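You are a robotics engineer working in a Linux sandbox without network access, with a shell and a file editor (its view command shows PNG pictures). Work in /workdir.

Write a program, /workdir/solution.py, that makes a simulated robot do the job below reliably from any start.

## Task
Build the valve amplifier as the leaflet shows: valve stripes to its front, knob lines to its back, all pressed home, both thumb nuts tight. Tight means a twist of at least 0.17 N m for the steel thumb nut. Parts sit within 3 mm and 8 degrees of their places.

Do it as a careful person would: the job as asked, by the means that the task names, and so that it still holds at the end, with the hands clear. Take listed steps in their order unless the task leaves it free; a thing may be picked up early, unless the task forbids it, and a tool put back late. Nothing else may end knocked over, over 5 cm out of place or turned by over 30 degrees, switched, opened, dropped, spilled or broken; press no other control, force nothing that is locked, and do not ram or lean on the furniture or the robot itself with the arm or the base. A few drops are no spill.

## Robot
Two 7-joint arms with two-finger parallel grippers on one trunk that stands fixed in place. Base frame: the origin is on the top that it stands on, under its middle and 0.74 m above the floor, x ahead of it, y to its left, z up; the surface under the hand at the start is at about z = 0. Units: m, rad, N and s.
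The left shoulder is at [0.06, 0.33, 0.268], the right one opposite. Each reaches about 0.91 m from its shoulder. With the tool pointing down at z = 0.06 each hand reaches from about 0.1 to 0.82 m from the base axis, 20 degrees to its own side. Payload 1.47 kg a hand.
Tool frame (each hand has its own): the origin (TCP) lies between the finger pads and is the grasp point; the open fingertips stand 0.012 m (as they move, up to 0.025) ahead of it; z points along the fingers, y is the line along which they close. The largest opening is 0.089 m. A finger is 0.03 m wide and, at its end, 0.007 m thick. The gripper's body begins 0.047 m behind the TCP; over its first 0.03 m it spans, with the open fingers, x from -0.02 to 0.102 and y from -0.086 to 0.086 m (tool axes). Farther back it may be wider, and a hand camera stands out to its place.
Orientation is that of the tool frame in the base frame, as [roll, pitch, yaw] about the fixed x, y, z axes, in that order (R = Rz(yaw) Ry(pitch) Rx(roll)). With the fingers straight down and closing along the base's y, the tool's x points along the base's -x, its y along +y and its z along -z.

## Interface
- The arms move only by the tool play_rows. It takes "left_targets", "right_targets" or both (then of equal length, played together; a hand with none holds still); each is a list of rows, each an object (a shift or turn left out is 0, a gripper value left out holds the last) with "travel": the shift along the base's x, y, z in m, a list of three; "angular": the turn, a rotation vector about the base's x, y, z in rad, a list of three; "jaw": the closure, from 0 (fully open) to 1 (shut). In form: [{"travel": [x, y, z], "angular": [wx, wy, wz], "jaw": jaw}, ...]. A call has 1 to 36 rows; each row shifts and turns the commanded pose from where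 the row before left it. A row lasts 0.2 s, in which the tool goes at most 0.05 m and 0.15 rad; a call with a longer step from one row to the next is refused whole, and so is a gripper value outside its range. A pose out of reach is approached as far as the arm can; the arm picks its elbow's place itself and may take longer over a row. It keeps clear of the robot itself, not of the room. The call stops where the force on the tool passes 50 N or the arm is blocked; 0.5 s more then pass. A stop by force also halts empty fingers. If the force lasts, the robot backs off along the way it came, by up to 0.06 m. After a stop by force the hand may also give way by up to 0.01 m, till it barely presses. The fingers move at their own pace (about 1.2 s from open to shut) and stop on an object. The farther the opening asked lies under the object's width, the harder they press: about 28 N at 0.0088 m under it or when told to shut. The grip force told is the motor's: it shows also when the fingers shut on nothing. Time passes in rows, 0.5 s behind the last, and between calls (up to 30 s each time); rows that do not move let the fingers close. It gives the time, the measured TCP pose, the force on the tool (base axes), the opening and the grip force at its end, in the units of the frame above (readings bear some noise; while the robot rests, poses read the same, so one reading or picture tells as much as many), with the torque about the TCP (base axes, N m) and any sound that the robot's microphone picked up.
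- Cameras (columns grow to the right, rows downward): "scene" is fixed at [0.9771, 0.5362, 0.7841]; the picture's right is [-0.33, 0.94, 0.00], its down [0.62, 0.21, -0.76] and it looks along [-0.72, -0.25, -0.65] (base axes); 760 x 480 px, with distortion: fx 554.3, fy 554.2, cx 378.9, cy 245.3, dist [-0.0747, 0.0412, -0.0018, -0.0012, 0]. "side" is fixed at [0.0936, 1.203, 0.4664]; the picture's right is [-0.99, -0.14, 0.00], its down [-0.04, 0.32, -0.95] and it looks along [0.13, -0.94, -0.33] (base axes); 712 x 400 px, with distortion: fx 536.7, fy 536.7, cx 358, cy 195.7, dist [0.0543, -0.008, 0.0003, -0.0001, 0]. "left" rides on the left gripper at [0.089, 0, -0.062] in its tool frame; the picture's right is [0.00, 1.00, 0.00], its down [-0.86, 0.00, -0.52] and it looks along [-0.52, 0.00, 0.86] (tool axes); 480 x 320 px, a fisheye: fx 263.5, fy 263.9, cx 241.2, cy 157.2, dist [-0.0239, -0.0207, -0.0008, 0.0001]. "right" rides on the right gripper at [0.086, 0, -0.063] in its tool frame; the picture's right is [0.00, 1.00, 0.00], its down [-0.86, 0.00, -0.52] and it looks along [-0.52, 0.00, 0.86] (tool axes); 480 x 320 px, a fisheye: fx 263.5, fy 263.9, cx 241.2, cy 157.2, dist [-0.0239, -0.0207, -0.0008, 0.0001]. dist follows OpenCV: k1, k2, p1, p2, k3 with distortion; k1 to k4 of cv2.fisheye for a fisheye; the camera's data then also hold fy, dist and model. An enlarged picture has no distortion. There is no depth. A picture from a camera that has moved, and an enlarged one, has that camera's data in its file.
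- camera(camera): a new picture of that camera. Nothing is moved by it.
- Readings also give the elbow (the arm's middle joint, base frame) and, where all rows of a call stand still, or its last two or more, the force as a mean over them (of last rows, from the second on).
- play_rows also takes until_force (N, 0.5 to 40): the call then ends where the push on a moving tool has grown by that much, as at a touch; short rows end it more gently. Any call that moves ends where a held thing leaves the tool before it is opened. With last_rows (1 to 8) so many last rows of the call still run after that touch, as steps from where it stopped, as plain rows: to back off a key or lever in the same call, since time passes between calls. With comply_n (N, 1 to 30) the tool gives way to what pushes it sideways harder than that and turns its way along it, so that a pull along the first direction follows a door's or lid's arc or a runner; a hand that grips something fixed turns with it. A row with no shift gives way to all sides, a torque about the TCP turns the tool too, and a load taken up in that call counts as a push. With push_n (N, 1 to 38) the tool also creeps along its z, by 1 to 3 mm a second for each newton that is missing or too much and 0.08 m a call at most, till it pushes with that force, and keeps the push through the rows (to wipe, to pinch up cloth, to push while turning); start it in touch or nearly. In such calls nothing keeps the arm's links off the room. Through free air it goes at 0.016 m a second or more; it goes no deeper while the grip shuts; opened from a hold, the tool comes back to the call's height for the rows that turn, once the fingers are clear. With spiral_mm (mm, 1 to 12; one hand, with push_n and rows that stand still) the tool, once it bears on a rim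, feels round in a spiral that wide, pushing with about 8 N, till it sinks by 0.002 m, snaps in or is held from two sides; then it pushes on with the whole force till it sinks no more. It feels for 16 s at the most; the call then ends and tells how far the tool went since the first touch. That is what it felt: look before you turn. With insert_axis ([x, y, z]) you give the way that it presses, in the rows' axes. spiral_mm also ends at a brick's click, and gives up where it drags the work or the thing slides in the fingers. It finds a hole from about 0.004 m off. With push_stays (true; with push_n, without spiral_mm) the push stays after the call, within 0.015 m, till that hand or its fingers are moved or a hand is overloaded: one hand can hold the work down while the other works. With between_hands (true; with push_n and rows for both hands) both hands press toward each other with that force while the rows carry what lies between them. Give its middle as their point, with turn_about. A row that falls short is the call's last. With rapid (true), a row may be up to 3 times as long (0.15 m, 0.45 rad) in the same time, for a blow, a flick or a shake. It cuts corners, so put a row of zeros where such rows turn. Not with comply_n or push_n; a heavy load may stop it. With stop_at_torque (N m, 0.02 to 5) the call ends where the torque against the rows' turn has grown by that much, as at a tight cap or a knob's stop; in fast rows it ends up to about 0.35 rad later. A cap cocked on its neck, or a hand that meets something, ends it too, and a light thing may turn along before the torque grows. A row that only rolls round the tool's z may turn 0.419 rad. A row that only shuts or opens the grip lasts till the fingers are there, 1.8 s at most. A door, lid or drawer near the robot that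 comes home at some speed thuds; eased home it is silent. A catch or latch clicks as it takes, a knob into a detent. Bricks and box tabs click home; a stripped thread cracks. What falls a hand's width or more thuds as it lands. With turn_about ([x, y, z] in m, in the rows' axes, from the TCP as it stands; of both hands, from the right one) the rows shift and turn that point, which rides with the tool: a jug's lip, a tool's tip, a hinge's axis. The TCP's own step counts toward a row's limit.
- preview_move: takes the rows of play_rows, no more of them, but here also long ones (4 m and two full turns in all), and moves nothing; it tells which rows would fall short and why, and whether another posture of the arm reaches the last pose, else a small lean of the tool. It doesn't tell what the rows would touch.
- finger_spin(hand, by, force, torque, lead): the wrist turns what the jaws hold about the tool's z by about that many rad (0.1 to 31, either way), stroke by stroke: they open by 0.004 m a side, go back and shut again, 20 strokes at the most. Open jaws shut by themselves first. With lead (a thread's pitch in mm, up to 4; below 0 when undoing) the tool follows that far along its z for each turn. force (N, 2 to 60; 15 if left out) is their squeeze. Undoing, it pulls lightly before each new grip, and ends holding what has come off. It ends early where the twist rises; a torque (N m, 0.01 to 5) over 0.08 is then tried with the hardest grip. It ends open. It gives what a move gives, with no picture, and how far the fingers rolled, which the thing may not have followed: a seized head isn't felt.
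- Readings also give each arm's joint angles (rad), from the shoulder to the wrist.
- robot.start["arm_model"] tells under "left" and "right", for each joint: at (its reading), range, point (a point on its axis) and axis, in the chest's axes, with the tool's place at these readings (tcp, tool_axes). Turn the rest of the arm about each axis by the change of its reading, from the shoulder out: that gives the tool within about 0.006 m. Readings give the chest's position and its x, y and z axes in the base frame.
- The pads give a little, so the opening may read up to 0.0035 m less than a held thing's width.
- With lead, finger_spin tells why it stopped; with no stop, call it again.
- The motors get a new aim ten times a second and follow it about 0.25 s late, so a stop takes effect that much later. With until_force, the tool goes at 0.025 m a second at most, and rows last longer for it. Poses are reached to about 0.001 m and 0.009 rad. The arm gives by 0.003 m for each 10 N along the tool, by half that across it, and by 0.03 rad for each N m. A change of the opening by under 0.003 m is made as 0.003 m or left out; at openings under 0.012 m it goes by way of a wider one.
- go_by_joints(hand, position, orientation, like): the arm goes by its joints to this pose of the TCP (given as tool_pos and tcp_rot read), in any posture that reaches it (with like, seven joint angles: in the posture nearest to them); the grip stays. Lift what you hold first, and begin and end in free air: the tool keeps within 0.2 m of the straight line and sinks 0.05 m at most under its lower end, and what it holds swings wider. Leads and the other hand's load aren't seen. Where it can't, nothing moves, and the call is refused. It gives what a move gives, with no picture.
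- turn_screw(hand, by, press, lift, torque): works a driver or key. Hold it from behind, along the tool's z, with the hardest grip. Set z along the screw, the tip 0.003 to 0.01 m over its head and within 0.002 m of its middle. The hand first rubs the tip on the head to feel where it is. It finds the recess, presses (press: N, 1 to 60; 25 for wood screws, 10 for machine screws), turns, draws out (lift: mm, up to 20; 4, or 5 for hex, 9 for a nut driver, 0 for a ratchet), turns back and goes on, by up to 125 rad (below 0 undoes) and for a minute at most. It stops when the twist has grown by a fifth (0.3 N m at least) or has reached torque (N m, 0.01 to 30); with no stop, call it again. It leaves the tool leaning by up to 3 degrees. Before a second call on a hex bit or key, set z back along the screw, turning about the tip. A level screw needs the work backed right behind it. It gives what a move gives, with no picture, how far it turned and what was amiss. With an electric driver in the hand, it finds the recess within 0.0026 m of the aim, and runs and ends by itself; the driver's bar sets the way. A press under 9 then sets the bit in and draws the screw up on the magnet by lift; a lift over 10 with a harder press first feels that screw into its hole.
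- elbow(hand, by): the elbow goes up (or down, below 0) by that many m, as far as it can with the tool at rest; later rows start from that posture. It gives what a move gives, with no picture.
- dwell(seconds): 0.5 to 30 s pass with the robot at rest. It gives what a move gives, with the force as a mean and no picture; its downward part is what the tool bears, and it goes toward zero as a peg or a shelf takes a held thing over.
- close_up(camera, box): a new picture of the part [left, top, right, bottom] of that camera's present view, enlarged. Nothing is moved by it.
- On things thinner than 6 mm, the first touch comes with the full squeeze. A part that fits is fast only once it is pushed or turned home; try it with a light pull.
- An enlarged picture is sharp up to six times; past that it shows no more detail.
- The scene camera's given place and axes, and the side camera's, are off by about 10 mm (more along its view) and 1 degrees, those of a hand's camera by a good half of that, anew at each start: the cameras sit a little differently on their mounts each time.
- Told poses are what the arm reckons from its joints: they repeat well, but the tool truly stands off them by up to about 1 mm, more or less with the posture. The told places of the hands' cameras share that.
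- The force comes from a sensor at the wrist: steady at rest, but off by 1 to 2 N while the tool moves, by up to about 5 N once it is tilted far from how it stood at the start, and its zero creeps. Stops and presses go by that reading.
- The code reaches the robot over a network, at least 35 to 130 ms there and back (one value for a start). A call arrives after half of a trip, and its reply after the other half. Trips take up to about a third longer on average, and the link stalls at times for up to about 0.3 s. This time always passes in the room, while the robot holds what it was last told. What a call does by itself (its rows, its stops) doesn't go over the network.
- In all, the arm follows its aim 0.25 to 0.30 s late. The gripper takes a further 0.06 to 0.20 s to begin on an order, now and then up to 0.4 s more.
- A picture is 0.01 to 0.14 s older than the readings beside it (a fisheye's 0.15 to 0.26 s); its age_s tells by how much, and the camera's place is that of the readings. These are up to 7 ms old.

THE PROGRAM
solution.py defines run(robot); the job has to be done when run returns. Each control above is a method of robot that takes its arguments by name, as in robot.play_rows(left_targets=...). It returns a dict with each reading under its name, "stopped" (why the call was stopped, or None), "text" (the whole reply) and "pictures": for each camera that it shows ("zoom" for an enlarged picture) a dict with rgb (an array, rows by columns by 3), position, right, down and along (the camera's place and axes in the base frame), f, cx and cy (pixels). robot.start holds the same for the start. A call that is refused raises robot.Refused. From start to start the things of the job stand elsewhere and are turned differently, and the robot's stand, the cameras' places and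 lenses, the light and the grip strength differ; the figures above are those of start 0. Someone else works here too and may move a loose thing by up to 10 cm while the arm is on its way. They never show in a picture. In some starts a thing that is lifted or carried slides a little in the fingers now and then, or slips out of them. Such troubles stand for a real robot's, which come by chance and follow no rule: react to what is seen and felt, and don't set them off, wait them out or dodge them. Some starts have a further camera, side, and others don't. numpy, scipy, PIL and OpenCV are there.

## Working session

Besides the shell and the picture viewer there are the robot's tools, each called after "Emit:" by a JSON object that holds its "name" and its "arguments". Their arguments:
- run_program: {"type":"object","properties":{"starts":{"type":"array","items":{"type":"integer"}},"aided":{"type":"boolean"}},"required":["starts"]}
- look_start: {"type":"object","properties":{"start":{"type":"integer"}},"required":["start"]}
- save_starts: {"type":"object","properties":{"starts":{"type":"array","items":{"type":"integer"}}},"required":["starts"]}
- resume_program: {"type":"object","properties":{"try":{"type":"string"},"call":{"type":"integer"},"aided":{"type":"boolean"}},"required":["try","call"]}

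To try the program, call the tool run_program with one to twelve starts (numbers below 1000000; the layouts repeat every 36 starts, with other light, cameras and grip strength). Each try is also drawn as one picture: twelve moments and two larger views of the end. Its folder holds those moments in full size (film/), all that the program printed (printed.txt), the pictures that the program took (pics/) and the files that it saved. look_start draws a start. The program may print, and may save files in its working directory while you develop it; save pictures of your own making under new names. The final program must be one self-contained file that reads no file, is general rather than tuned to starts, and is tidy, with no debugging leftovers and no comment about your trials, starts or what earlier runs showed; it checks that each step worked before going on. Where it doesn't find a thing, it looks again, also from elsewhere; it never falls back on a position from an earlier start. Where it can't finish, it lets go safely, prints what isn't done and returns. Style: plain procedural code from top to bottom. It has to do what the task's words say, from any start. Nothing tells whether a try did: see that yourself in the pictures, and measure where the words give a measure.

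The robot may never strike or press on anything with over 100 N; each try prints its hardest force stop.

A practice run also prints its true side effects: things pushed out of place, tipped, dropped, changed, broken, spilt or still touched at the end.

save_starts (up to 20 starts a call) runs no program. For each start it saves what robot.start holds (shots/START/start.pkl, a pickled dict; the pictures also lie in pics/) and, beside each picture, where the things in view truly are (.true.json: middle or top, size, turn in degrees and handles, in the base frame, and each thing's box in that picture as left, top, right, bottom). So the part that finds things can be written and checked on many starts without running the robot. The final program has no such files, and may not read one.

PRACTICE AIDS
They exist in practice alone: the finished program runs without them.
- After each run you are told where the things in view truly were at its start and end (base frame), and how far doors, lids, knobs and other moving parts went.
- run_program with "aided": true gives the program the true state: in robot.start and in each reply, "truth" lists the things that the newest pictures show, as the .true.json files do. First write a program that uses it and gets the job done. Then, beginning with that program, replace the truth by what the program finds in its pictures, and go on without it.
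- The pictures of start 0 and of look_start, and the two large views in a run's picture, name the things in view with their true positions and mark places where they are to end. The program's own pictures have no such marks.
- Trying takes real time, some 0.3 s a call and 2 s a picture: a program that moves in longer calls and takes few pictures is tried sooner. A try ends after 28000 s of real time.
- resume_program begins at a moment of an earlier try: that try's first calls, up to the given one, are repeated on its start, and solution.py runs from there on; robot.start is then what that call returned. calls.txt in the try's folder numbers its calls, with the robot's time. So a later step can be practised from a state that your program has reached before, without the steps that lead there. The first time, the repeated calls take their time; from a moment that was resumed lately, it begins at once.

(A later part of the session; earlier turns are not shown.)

```bash
cd /workdir && ls && wc -l src/*.py && cat build.sh && cat src/a_core.py
```

```text
ba.py
base.py
build.sh
data.py
e1.py
e2.py
e3.py
e4.py
e5.py
e6.py
e7.py
ed.py
ev.py
ex.pkl
feat.py
l1.py
l10.py
l11.py
l12.py
l13.py
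l14.py
l15.py
l16.py
l2.py
l3.py
l4.py
l5.py
l6.py
l7.py
l8.py
l9.py
learn.py
lint.py
log.txt
m1.pkl
m1.py
m2.pkl
m2.py
m3.py
m4.py
m5.py
m6.py
m6r.py
m7.py
mock.py
mont.py
n1.pkl
n2.pkl
nuts.pkl
off.py
old
p.sh
pics
pics.pkl
poses.pkl
prep.py
r1.py
r10.py
r11.py
r12.py
r13.py
r14.py
r15.py
r16.py
r17.py
r2.py
r3.py
r4.py
r5.py
r6.py
r7.py
r8.py
r9.py
runs
s1.py
s2.py
s3.py
s4.py
s5.py
s6.py
s7.py
s8.py
shots
solution.py
src
start0
t1.py
tab.py
trims.pkl
v
   611 src/a_core.py
   159 src/aided.py
   343 src/b_vision.py
   113 src/c_shapes.py
   350 src/d_find.py
    73 src/dev.py
   689 src/e_work.py
    58 src/models.py
     1 src/nospin.py
    42 src/probe1.py
  2439 total
#!/bin/sh
cd /workdir; cat src/a_core.py src/b_vision.py src/c_shapes.py src/d_find.py src/e_work.py "$@" > solution.py
"""Builds the valve amplifier in the leaflet's order, guided by the hand cameras and by touch."""
from itertools import product
from types import SimpleNamespace

import cv2
import numpy as np
from scipy.optimize import least_squares
from scipy.spatial.distance import cdist
from scipy.spatial.transform import Rotation

HANDS = ("left", "right")
UP = np.array([0.0, 0.0, 1.0])
OPEN = 0.0889
HIGH = 0.32  # a hand at this height is over everything
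WRIST = 0.247  # from the TCP back to the wrist
PAD = 0.018  # from the TCP on to where the pads bear on a part

# The chassis frame lies on the table under the middle socket, x along the sockets, y to the back.
# A part's frame lies in the middle of its foot, z along its axis, and ends parallel to the chassis.
DECK = 0.052
SOCKET_TOP = 0.065
SOCKETS = (-0.104, -0.052, 0.0, 0.052, 0.104)
FRONT_ROW = -0.062
DIALS = (-0.105, -0.052, 0.001)
PILOT = 0.078
POSTS = (-0.145, 0.145)
GUARD_TOP = 0.1575
POST_TOP = 0.169
TRANSFORMERS = (((-0.107, 0.046, DECK), (-0.033, 0.095, 0.105)), ((0.024, 0.046, DECK), (0.112, 0.095, 0.105)))
BOARD = 0.009
LEAFLET_SLOPE = 1.1

# height, radius: outer size; width: between the fingers; grip: the TCP's height over the foot;
# entry: how far over its seat the part first meets the chassis.
PARTS = {
    "knob": dict(height=0.018, radius=0.0135, width=0.0215, grip=0.029, entry=0.012),
    "cap": dict(height=0.018, radius=0.0105, width=0.0207, grip=0.0275, entry=0.010),
    "short": dict(height=0.074, radius=0.016, width=0.0281, grip=0.068, entry=0.013),
    "tall": dict(height=0.090, radius=0.016, width=0.0293, grip=0.078, entry=0.013),
    "fat": dict(height=0.096, radius=0.019, width=0.037, grip=0.078, entry=0.013),
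    "shield": dict(height=0.066, radius=0.0195, width=0.0384, grip=0.054, entry=0.076),
    "guard": dict(height=0.012, radius=0.022, width=0.0441, grip=0.019, entry=0.015),
    "nut": dict(height=0.017, radius=0.0125, width=0.0246, grip=0.029, entry=0.006),
}
VALVES = ("short", "tall", "fat")
MARKED = VALVES + ("knob",)
SNAPPING = MARKED + ("cap",)
ON_LEVEL_GROUND = ("knob", "cap", "shield")

STEPS = (
    ("GAIN knob", "knob", (DIALS[0], FRONT_ROW, 0.055)),
    ("TONE knob", "knob", (DIALS[1], FRONT_ROW, 0.055)),
    ("VOLUME knob", "knob", (DIALS[2], FRONT_ROW, 0.055)),
    ("lamp cap", "cap", (PILOT, FRONT_ROW, 0.055)),
    ("first short valve", "short", (SOCKETS[0], 0.0, 0.053)),
    ("second short valve", "short", (SOCKETS[1], 0.0, 0.053)),
    ("first shield", "shield", (SOCKETS[0], 0.0, DECK)),
    ("second shield", "shield", (SOCKETS[1], 0.0, DECK)),
    ("first tall valve", "tall", (SOCKETS[2], 0.0, 0.053)),
    ("second tall valve", "tall", (SOCKETS[3], 0.0, 0.053)),
    ("fat valve", "fat", (SOCKETS[4], 0.0, 0.053)),
    ("valve guard", "guard", (0.0, 0.0, 0.155)),
    ("left thumb nut", "nut", (POSTS[0], 0.0, 0.164)),
    ("right thumb nut", "nut", (POSTS[1], 0.0, 0.164)),
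)

S = SimpleNamespace()


class Setback(Exception):
    """A step did not go as planned and has to be begun again."""


# ---------------------------------------------------------------- geometry

def wrap(angle):
    return (angle + np.pi) % (2 * np.pi) - np.pi


def turn(vector):
    return Rotation.from_rotvec(vector).as_matrix()


def unit(v):
    return v / (np.linalg.norm(v, axis=-1, keepdims=True) + 1e-12)


def heading(v):
    return np.arctan2(v[1], v[0])


def compass(angle):
    return np.array([np.cos(angle), np.sin(angle), 0.0])


def orient(psi, lean=0.0):
    """Tool axes with the fingers down and the camera toward psi; a lean above 0 lifts the camera."""
    return turn(UP * psi) @ np.diag([1.0, -1.0, -1.0]) @ turn([0.0, lean, 0.0])


def thing(kind, p, R, **more):
    return dict(kind=kind, p=np.array(p, float), R=np.array(R, float), **more)


def place_of(frame, local):
    return frame["p"] + np.asarray(local) @ frame["R"].T


def local(frame, points):
    return (points - frame["p"]) @ frame["R"]


def middle(part):
    return place_of(part, UP * PARTS[part["kind"]]["height"] / 2) if part["kind"] in PARTS else part["p"]


def is_upright(part):
    return (abs(part["R"][2, 2]) if part["kind"] == "shield" else part["R"][2, 2]) > 0.97


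def apart(a, b):
    return np.linalg.norm((a - b)[..., :2], axis=-1)


# ---------------------------------------------------------------- the arms

def begin(robot):
    S.robot, S.now = robot, robot.start
    S.arms = robot.start["arm_model"]
    S.chest = np.array(robot.start["chest position"])
    S.shoulder = {h: S.chest + S.arms[h]["point"][0] for h in HANDS}
    S.aim = {h: tool(h) for h in HANDS}
    S.lens, S.mount, S.trim = {}, {}, {}
    for hand in HANDS:
        picture = robot.start["pictures"][hand]
        p, R = tool(hand)
        S.lens[hand] = picture
        S.mount[hand] = ((picture["position"] - p) @ R, R.T @ axes_of(picture))
        S.trim[hand] = np.zeros(6)
    S.calibrated, S.parked = [], set()
    S.chassis = S.leaflet = None
    S.loose, S.fitted, S.vacated, S.cups, S.barren = [], [], [], [], []
    S.held = {h: None for h in HANDS}
    S.first_views, S.last_seen = {}, {}
    S.snapped = False


def act(control, **arguments):
    try:
        reply = getattr(S.robot, control)(**arguments)
    except S.robot.Refused as refusal:
        raise Setback(f"{control} was refused: {refusal}")
    if "left_tool_pos" in reply:
        S.now = reply
    S.snapped |= any(line.startswith("heard") and "snap" in line for line in reply["text"].split("\n"))
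    return reply


def tool(hand):
    return (np.array(S.now[hand + "_tool_pos"]),
            Rotation.from_euler("xyz", S.now[hand + "_tcp_rot"]).as_matrix())


def opening(hand):
    return S.now[hand + "_gripper_width"]


def upward_force(hand):
    return S.now[hand + "_wrist_force"][2]


def carried(hand):
    """The hand's load, in the base frame."""
    p, R = tool(hand)
    load = S.held[hand]
    return thing(load["kind"], p + R @ load["p"], R @ load["R"])


def side(hand):
    return 1.0 if hand == "left" else -1.0


def other(hand):
    return HANDS[1 - HANDS.index(hand)]


def bearing(hand, p):
    return heading(p - S.shoulder[hand])


def wrist_turn(hand, p, psi):
    return wrap(psi - bearing(hand, p))


def attitude(hand):
    """The present heading, counted on as the wrist is wound, and the present lean."""
    p, R = S.aim[hand]
    psi = heading(R[:, 1]) + np.pi / 2
    lean = np.arctan2(R[:, 2] @ compass(psi), -R[2, 2])
    wound = bearing(hand, p) + side(hand) * S.now[hand + "_joint angles"][6] * (not is_tilted(lean))
    return wound + wrap(psi - wound), lean


def is_tilted(lean):
    return not -0.3 < lean < 0.5


def forward(hand, q):
    """The TCP, the tool's axes, the Jacobian and the joints' places at these joint angles."""
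    arm = S.arms[hand]
    R, shift, axes, points = np.eye(3), S.chest, [], []
    for axis, point, change in zip(np.array(arm["axis"]), np.array(arm["point"]), q - arm["at"]):
        axes.append(R @ axis)
        points.append(R @ point + shift)
        joint = turn(axis * change)
        shift, R = shift + R @ (point - joint @ point), R @ joint
    p = R @ arm["tcp"] + shift
    jacobian = np.vstack([np.cross(axes, p - points).T, np.transpose(axes)])
    return p, R @ np.array(arm["tool_axes"]).T, jacobian, np.array(points)


def posture(hand, p, psi, lean):
    """Joint angles for a pose with the elbow up, and whether they reach it."""
    q = np.array([-side(hand) * bearing(hand, p), 0, 0, 1.5, 0, 1.5, side(hand) * wrist_turn(hand, p, psi)])
    low, high = np.array(S.arms[hand]["range"]).T
    goal = orient(psi, lean)
    for _ in range(40):
        at, R, jacobian, _ = forward(hand, q)
        miss = np.r_[p - at, Rotation.from_matrix(goal @ R.T).as_rotvec()]
        if np.linalg.norm(miss) < 1e-3:
            return q, True
        jacobian[:, 2] *= 0.2
        step = jacobian.T @ np.linalg.solve(jacobian @ jacobian.T + 1e-4 * np.eye(6), miss) * [1, 1, 0.2, 1, 1, 1, 1]
        q = np.clip(q + step * min(1.0, 0.4 / abs(step).max()), low + 0.05, high - 0.05)
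    return q, False


def play(hand, rows, **options):
    """Plays rows and keeps track of the commanded pose."""
    p, R = S.aim[hand]
    for row in rows:
        p, R = p + row.get("travel", 0.0), turn(row.get("angular", np.zeros(3))) @ R
    reply = act("play_rows", **{hand + "_targets": rows}, **options)
    at, axes = tool(hand)
    astray = np.linalg.norm(at - p) > 0.0025 or Rotation.from_matrix(axes @ R.T).magnitude() > 0.02
    S.aim[hand] = (at, axes) if reply["stopped"] or astray or "push_n" in options else (p, R)
    return reply


def closure(width):
    return float(np.clip(1 - width / OPEN, 0, 1))


def set_fingers(hand, width):
    return play(hand, [{"jaw": closure(width)}])


def rest(hand, rows=2):
    return play(hand, [{}] * rows)


def poses_between(hand, start, goals, pace):
    """Poses, one a row, from start through the goals (p, psi, lean), easing in and out of each leg."""
    p0, psi0, lean0 = start
    poses = []
    for p, psi, lean in goals:
        psi = bearing(hand, p) + wrist_turn(hand, p, psi)
        span = max(np.linalg.norm(p - p0) / pace, np.hypot(psi - psi0, lean - lean0) / 0.14)
        count = int(np.ceil(span + min(span, 1.0)))
        steps = np.minimum(np.minimum(np.arange(count) + 1, count - np.arange(count)), 2)
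        for s in np.cumsum(steps) / max(steps.sum(), 1):
            poses.append((p0 + s * (p - p0), psi0 + s * (psi - psi0), lean0 + s * (lean - lean0)))
        p0, psi0, lean0 = p, psi, lean
    return poses


def rows_through(hand, poses):
    p0, R0 = S.aim[hand]
    rows = []
    for p, psi, lean in poses:
        R = orient(psi, lean)
        angular = Rotation.from_matrix(R @ R0.T).as_rotvec()
        parts = int(max(np.linalg.norm(p - p0) / 0.0499, np.linalg.norm(angular) / 0.1499)) + 1
        rows += [{"travel": ((p - p0) / parts).tolist(), "angular": (angular / parts).tolist()}] * parts
        p0, R0 = p, R
    return rows


def move(hand, goals, pace=0.045, width=None, settle=True):
    """Moves along straight legs and makes sure of the arrival."""
    S.parked.discard(hand)
    p, psi, lean = goals[-1]
    for _ in range(2):
        rows = rows_through(hand, poses_between(hand, (S.aim[hand][0], *attitude(hand)), goals, pace))
        rows += [{}] * (2 if settle or not rows else 0)
        if width is not None:
            rows[0] = dict(rows[0], jaw=closure(width))
        for first in range(0, len(rows), 36):
            reply = play(hand, rows[first:first + 36])
            if reply["stopped"] or "out of reach" in reply["text"]:
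                raise Setback(f"the {hand} hand could not go on: {reply['stopped'] or 'out of reach'}")
        at, R = tool(hand)
        if np.linalg.norm(at - p) < 0.003 and Rotation.from_matrix(R @ orient(psi, lean).T).magnitude() < 0.03:
            return
        goals = goals[-1:]
    raise Setback(f"the {hand} hand fell short")


def rise(hand, height, pace=0.045):
    gap = height - S.aim[hand][0][2]
    if gap > 0.001:
        count = min(int(gap / pace) + 1, 36)
        if play(hand, [{"travel": [0.0, 0.0, float(gap / count)]}] * count)["stopped"]:
            raise Setback(f"the {hand} hand could not rise: {S.now['stopped']}")


def feel_along(hand, shift, force=3.0, step=0.002):
    """Moves until it touches something; tells whether it did."""
    count = int(np.clip(np.ceil(np.linalg.norm(shift) / step), 1, 36))
    return bool(play(hand, [{"travel": (shift / count).tolist()}] * count, until_force=force)["stopped"])


def swing(hand, p, psi, lean=0.0):
    """Goes high above the table by the joints, which also sets the elbow upright."""
    goal = dict(position=[float(v) for v in p], like=posture(hand, p, psi, lean)[0].tolist(),
                orientation=Rotation.from_matrix(orient(psi, lean)).as_euler("xyz").tolist())
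    for height in (HIGH - 0.02, HIGH, HIGH + 0.02):
        rise(hand, height)
        try:
            act("go_by_joints", hand=hand, **goal)
        except Setback:
            continue
        S.aim[hand] = tool(hand)
        S.parked.discard(hand)
        return
    raise Setback(f"the {hand} arm finds no way there")


def park(hand):
    if hand not in S.parked:
        azimuth = side(hand) * 1.45
        swing(hand, S.shoulder[hand] + 0.4 * compass(azimuth) + 0.06 * UP, azimuth)
        S.parked.add(hand)


def take_turn(hand):
    """Only one arm is over the work at a time."""
    park(other(hand))


# ---------------------------------------------------------------- keeping clear

def hand_boxes(width):
    """The gripper as boxes (low and high corners) in the tool frame, for y above 0."""
    tip = fingertip(width)
    w = width / 2
    knuckle = np.interp(width, [0, 0.029, 0.049, OPEN], [0.050, 0.065, 0.073, 0.086])
    return np.array([
        [[-0.016, w, tip - 0.040], [0.016, w + 0.007, tip]],
        [[-0.009, w, tip - 0.045], [0.009, w + 0.014, tip - 0.009]],
        [[-0.015, w, tip - 0.065], [0.015, w + 0.021, tip - 0.040]],
        [[-0.009, 0, tip - 0.090], [0.009, (w + 0.021 + knuckle) / 2, tip - 0.050]],
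        [[-0.009, 0, tip - 0.110], [0.009, knuckle, tip - 0.058]],
        [[-0.026, 0, -0.100], [0.028, 0.052, -0.042]],
        [[-0.038, 0, -0.200], [0.038, 0.054, -0.090]],
        [[-0.055, 0, -0.300], [0.055, 0.060, -0.160]],
        [[-0.056, 0, -0.125], [0.000, 0.018, -0.075]],
        [[0.070, 0, -0.105], [0.110, 0.016, -0.060]],
        [[0.030, 0, -0.125], [0.090, 0.008, -0.085]]])


def finger_boxes(width):
    boxes = hand_boxes(width)[:4]
    return np.vstack([boxes, np.sort(boxes * [1, -1, 1], axis=1)])


def fingertip(width):
    return np.interp(width, [0, 0.03, 0.05, 0.07, OPEN], [0.025, 0.0245, 0.0225, 0.0185, 0.012])


def block(low, high, step=0.006):
    """Points on the top and sides of a box."""
    axes = [np.linspace(a, b, int((b - a) / step) + 2) for a, b in zip(low, high)]
    points = np.stack(np.meshgrid(*axes), -1).reshape(-1, 3)
    return points[(points == high).any(1) | (points[:, :2] == low[:2]).any(1)]


def column(x, y, radius, low, high, step=0.006):
    """Points on an upright cylinder."""
    around = np.linspace(0, 2 * np.pi, max(8, int(7 * radius / step)), endpoint=False)
    rings = [(radius, z) for z in np.linspace(low, high, int((high - low) / step) + 2)]
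    rings += [(r, z) for r in np.arange(0, radius, 1.5 * step) for z in (low, high)]
    return np.vstack([np.c_[x + r * np.cos(around), y + r * np.sin(around), around * 0 + z] for r, z in rings])


def build_hulls():
    hulls = {kind: column(0, 0, part["radius"], 0, part["height"]) for kind, part in PARTS.items()}
    hulls["guard"] = np.vstack([block([-0.16, -0.022, 0], [0.16, 0.022, 0.0025])]
                               + [block([-0.13, y, 0], [0.13, y + 0.002, 0.012]) for y in (-0.022, 0.02)])
    hulls["chassis"] = np.vstack(
        [block([-0.16, -0.095, 0], [0.16, 0.095, DECK], 0.008),
         column(0.13, FRONT_ROW, 0.012, DECK, 0.078), column(PILOT, FRONT_ROW, 0.005, DECK, 0.065)]
        + [block(*box) for box in TRANSFORMERS]
        + [column(x, 0, 0.017, DECK, SOCKET_TOP) for x in SOCKETS]
        + [column(x, FRONT_ROW, 0.003, DECK, 0.066) for x in DIALS]
        + [column(x, 0, 0.006, DECK, 0.155, 0.004) for x in POSTS]
        + [column(x, 0, 0.003, 0.155, POST_TOP, 0.004) for x in POSTS])
    hulls["cup"] = column(0, 0, 0.0145, 0, 0.012)
    slope = turn([LEAFLET_SLOPE, 0, 0])
    face = block([-0.21, 0, -0.001], [0.21, 0.297, 0], 0.01)
    border = face[(abs(face[:, 0]) == 0.21) | (face[:, 1] == 0.297)] @ slope.T
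    hulls["leaflet"] = np.vstack([face] + [border * [1, 1, share] @ slope for share in np.arange(0, 1, 0.06)])
    hulls["shoulder"] = np.vstack([column(0, 0, 0.062, 0, 0.17, 0.01), column(0, 0, 0.07, 0.17, 0.34, 0.01)])
    return hulls


HULLS = build_hulls()
BOXES = {kind: np.array([[HULLS[kind].min(0), HULLS[kind].max(0)]]) * [0.9, 0.9, 1] for kind in PARTS}
BOXES["guard"] = np.array([[[-0.16, -0.022, 0], [0.16, 0.022, 0.002]]])
BOXES["leaflet"] = np.array([[[-0.21, 0, -0.17], [0.21, 0.297, -0.003]]])
BOXES["chassis"] = np.array([[[-0.159, -0.094, 0], [0.159, 0.094, 0.049]]] + [list(box) for box in TRANSFORMERS]
                            + [[[x - 0.006, -0.006, DECK], [x + 0.006, 0.006, 0.154]] for x in POSTS])


def known_things():
    return [t for t in (S.chassis, S.leaflet) if t] + S.loose + [seated(kind, seat) for _, kind, seat in S.fitted]


def obstacles(but=None):
    """Points on everything known to stand on the table."""
    clouds = [place_of(t, HULLS[t["kind"]]) for t in known_things() if t is not but]
    clouds += [place_of(t, HULLS["cup"]) for t in S.cups]
    posts = [HULLS["shoulder"] + np.r_[p[:2], 0] for p in (*S.shoulder.values(), S.chest)]
    return np.vstack(clouds + posts).astype(np.float32)


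def seated(kind, seat):
    return thing(kind, place_of(S.chassis, seat), S.chassis["R"])


def clearance(cloud, p, psi, lean, width, load=None):
    """The least gap between the cloud and the hand with its load; 0.03 m counts as plenty."""
    R = orient(psi, lean)
    local = (cloud[apart(cloud, p) < (0.2 if abs(lean) < 0.2 else 0.34)] - p) @ R
    local[:, 1] = abs(local[:, 1])
    boxes = hand_boxes(width)
    if load:
        hull = place_of(load, HULLS[load["kind"]])
        boxes = np.r_[boxes, [[hull.min(0), hull.max(0)]]]
    local = local[((local > boxes[:, 0].min(0) - 0.03) & (local < boxes[:, 1].max(0) + 0.03)).all(1)]
    boxes[:, 0, 1] = np.where(boxes[:, 0, 1] > 0, boxes[:, 0, 1], -1.0)
    beyond = np.maximum(boxes[:, None, 0] - local, local - boxes[:, None, 1])
    gaps = np.linalg.norm(np.maximum(beyond, 0), axis=2) + np.minimum(beyond.max(2), 0)
    return gaps.min(initial=0.03)


def travel(hand, p, psi, lean=0.0, width=None):
    """Goes up, across and down to a pose, no higher than it takes to clear everything."""
    cloud, load = obstacles(), S.held[hand]
    if clearance(cloud, p, psi, lean, opening(hand) if width is None else width, load) < -0.002:
        raise Setback(f"there is no room for the {hand} hand")
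    take_turn(hand)
    twist = Rotation.from_matrix(S.aim[hand][1] @ orient(psi, lean).T).magnitude()
    far = apart(S.aim[hand][0], p) > 0.045 or twist > 0.7
    slumped = load is None and abs(S.now[hand + "_joint angles"][2]) > 0.7
    if hand in S.parked or far and (slumped or is_tilted(lean) or is_tilted(attitude(hand)[1])):
        swing(hand, np.r_[p[:2], max(p[2], HIGH)], psi, lean)
    here, now = S.aim[hand][0], attitude(hand)
    span = max(opening(hand), width or 0)
    over_valves = (0.12 + (PARTS[load["kind"]]["grip"] if load else 0.025)) * (apart(here, p) > 0.045)
    for height in np.arange(min(max(here[2], p[2], over_valves), 0.36), 0.37, 0.015):
        start, end = np.r_[here[:2], max(height, here[2])], np.r_[p[:2], max(height, p[2])]
        if here[2] > p[2] + 0.03 and height < here[2] + 0.001:
            end[2] = max((here[2] + p[2]) / 2, over_valves)
        poses = poses_between(hand, (start, *now), [(end, psi, lean)], 0.015)
        need = min(0.012, clearance(cloud, start, *now, span, load) - 0.001,
                   clearance(cloud, end, psi, lean, span, load) - 0.001)
        if all(clearance(cloud, *pose, span, load) >= max(need, 0.004) for pose in poses):
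            break
    move(hand, [(start, *now), (end, psi, lean), (p, psi, lean)], width=width)


def strain(hand, p, psi, lean):
    """How awkward a nearly upright pose is for an arm: 0 is easy, 1 is at its limit."""
    shoulder = S.shoulder[hand]
    wrist = p - WRIST * orient(psi, lean)[:, 2]
    out = apart(wrist, shoulder)
    farthest = 0.076 + np.sqrt(max(0.652 ** 2 - (wrist[2] + 0.05 - shoulder[2]) ** 2, 0))
    widest_turn = np.interp(apart(p, shoulder), [0.135, 0.16, 0.185, 0.21], [0.55, 1.05, 2.2, 2.9])
    stretch = (out - farthest + 0.1) / 0.08
    return max(0.0, stretch + (stretch > 1), (0.22 - out) / 0.055,
               (abs(wrist_turn(hand, p, psi)) - widest_turn + 0.5) / 0.5,
               (0.33 - apart(p, S.shoulder[other(hand)])) / 0.08)


def awkwardness(hand, cloud, p, psi, lean, width):
    """A cost for a pose, from the arm's strain and from how near the hand comes to things."""
    effort = strain(hand, p, psi, lean)
    if effort > 1.5:
        return 100.0 + effort
    gap = clearance(cloud, p, psi, lean, width)
    return 2 * effort ** 2 + 10 * (effort > 1) + 300 * max(0, 0.012 - gap) + 100 * (gap < 0.001)


def tilted_awkwardness(hand, cloud, p, psi, lean, width):
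    """The same for a hand at any lean, whose wrist and forearm may come low."""
    gap = clearance(cloud, p, psi, lean, width)
    if gap < 0.001:
        return 100.0
    cost = 300 * max(0, 0.008 - gap)
    low, high = np.array(S.arms[hand]["range"]).T
    for height in (p[2], (p[2] + HIGH) / 2, HIGH):
        q, reached = posture(hand, np.r_[p[:2], height], psi, lean)
        if not reached:
            return 100.0
        joints = forward(hand, q)[3]
        links = np.vstack([np.linspace(joints[3], joints[4], 7)[2:], np.linspace(joints[5], joints[6], 3)])
        room = min(links[:, 2].min() - 0.03, cdist(links, cloud[::7]).min()) - 0.06
        slack = min((q - low).min(), (high - q).min(), abs(q[5]), q[3] - 0.5, apart(p, S.shoulder[other(hand)]))
        cost += 150 * max(0, 0.02 - room) + 8 * max(0, 0.35 - slack)
    return cost


def best_spread(cloud, p, psi, lean, width):
    """The opening that keeps the fingers farthest from both a part this wide and its neighbours."""
    return max(width + np.array([0.02, 0.014, 0.008]), key=lambda spread: clearance(cloud, p, psi, lean, spread))


def fingertips(p, psi, lean, width):
    return p + np.array([[0, y * (width / 2 + 0.004), fingertip(width)] for y in (-1, 1)]) @ orient(psi, lean).T


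def rebuff(part, *pose):
    """A cost for putting the fingertips near where they have met something beside this part."""
    bumps = np.reshape(part.get("bumps", []), (-1, 1, 3))
    return 300 * np.maximum(0, 0.02 - apart(fingertips(*pose), bumps)).sum()


def underside(lean, width):
    """How far the hand's lowest corner is over the TCP."""
    return (hand_boxes(width) * orient(0.0, lean)[2]).min(1).sum(1).min()


def lowest(part):
    return place_of(part, HULLS[part["kind"]])[:, 2].min()


# ---------------------------------------------------------------- the hand cameras

def axes_of(picture):
    return np.c_[picture["right"], picture["down"], picture["along"]]


def trimmed(p, R, trim):
    return p + R @ trim[:3], R @ turn(trim[3:])


def camera_at(hand, p, R):
    """The hand's camera, as a picture without pixels, with the tool at this pose."""
    offset, axes = S.mount[hand]
    at, axes = trimmed(p + R @ offset, R @ axes, S.trim[hand])
    lens = S.lens[hand]
    return dict(at=at, axes=axes, f=lens["f"], fy=lens["fy"], cx=lens["cx"], cy=lens["cy"], dist=lens["dist"])


def project(view, points):
    d = (points - view["at"].astype(points.dtype)) @ view["axes"].astype(points.dtype)
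    if view["dist"] is None:
        scale = 1 / np.maximum(d[..., 2], 1e-3)
    else:
        r = np.hypot(d[..., 0], d[..., 1]) + 1e-9
        t = np.arctan2(r, d[..., 2])
        k = [float(v) for v in view["dist"]]
        tt = np.minimum(t * t, 1.7)
        scale = t * (1 + tt * (k[0] + tt * (k[1] + tt * (k[2] + tt * k[3])))) / r
    return np.stack([view["f"] * scale * d[..., 0] + view["cx"], view["fy"] * scale * d[..., 1] + view["cy"]], -1)


def snapshot(hand, box=None):
    """A picture of the hand's camera, or of a part of its view."""
    if box is None:
        picture = act("camera", camera=hand)["pictures"][hand]
    else:
        picture = act("close_up", camera=hand, box=[int(v) for v in box])["pictures"]["zoom"]
    told = (np.array(picture["position"]), axes_of(picture))
    at, axes = trimmed(*told, S.trim[hand])
    R = told[1] @ S.mount[hand][1].T
    frame = dict(p=told[0] - R @ S.mount[hand][0], R=R)
    return dict(at=at, axes=axes, told=told, hand=hand, rgb=picture["rgb"], cache={}, tool=frame,
                screens=[(frame, finger_boxes(opening(hand)))], f=float(picture["f"]),
                fy=float(picture.get("fy", picture["f"])), cx=float(picture["cx"]), cy=float(picture["cy"]),
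                dist=picture["dist"] if box is None else None)


def zoom(hand, points, margin):
    """An enlarged picture that takes in the points and a margin round them."""
    view = camera_at(hand, *tool(hand))
    points = np.atleast_2d(points)
    uv = project(view, points)
    height, width = S.lens[hand]["rgb"].shape[:2]
    pad = view["f"] * margin / np.linalg.norm(points - view["at"], axis=1).min()
    half = np.clip(np.ptp(uv, axis=0).max() / 2 + pad, 36, height / 2 - 1)
    centre = np.clip((uv.min(0) + uv.max(0)) / 2, half, [width - half, height - half])
    return snapshot(hand, np.r_[centre - half, centre + half])


def viewpoint(hand, target, psi, lean, distance):
    """Where the TCP has to be for the camera to look at the target."""
    R = orient(psi, lean)
    offset, axes = S.mount[hand]
    return target - R @ (axes[:, 2] * distance + offset)
```

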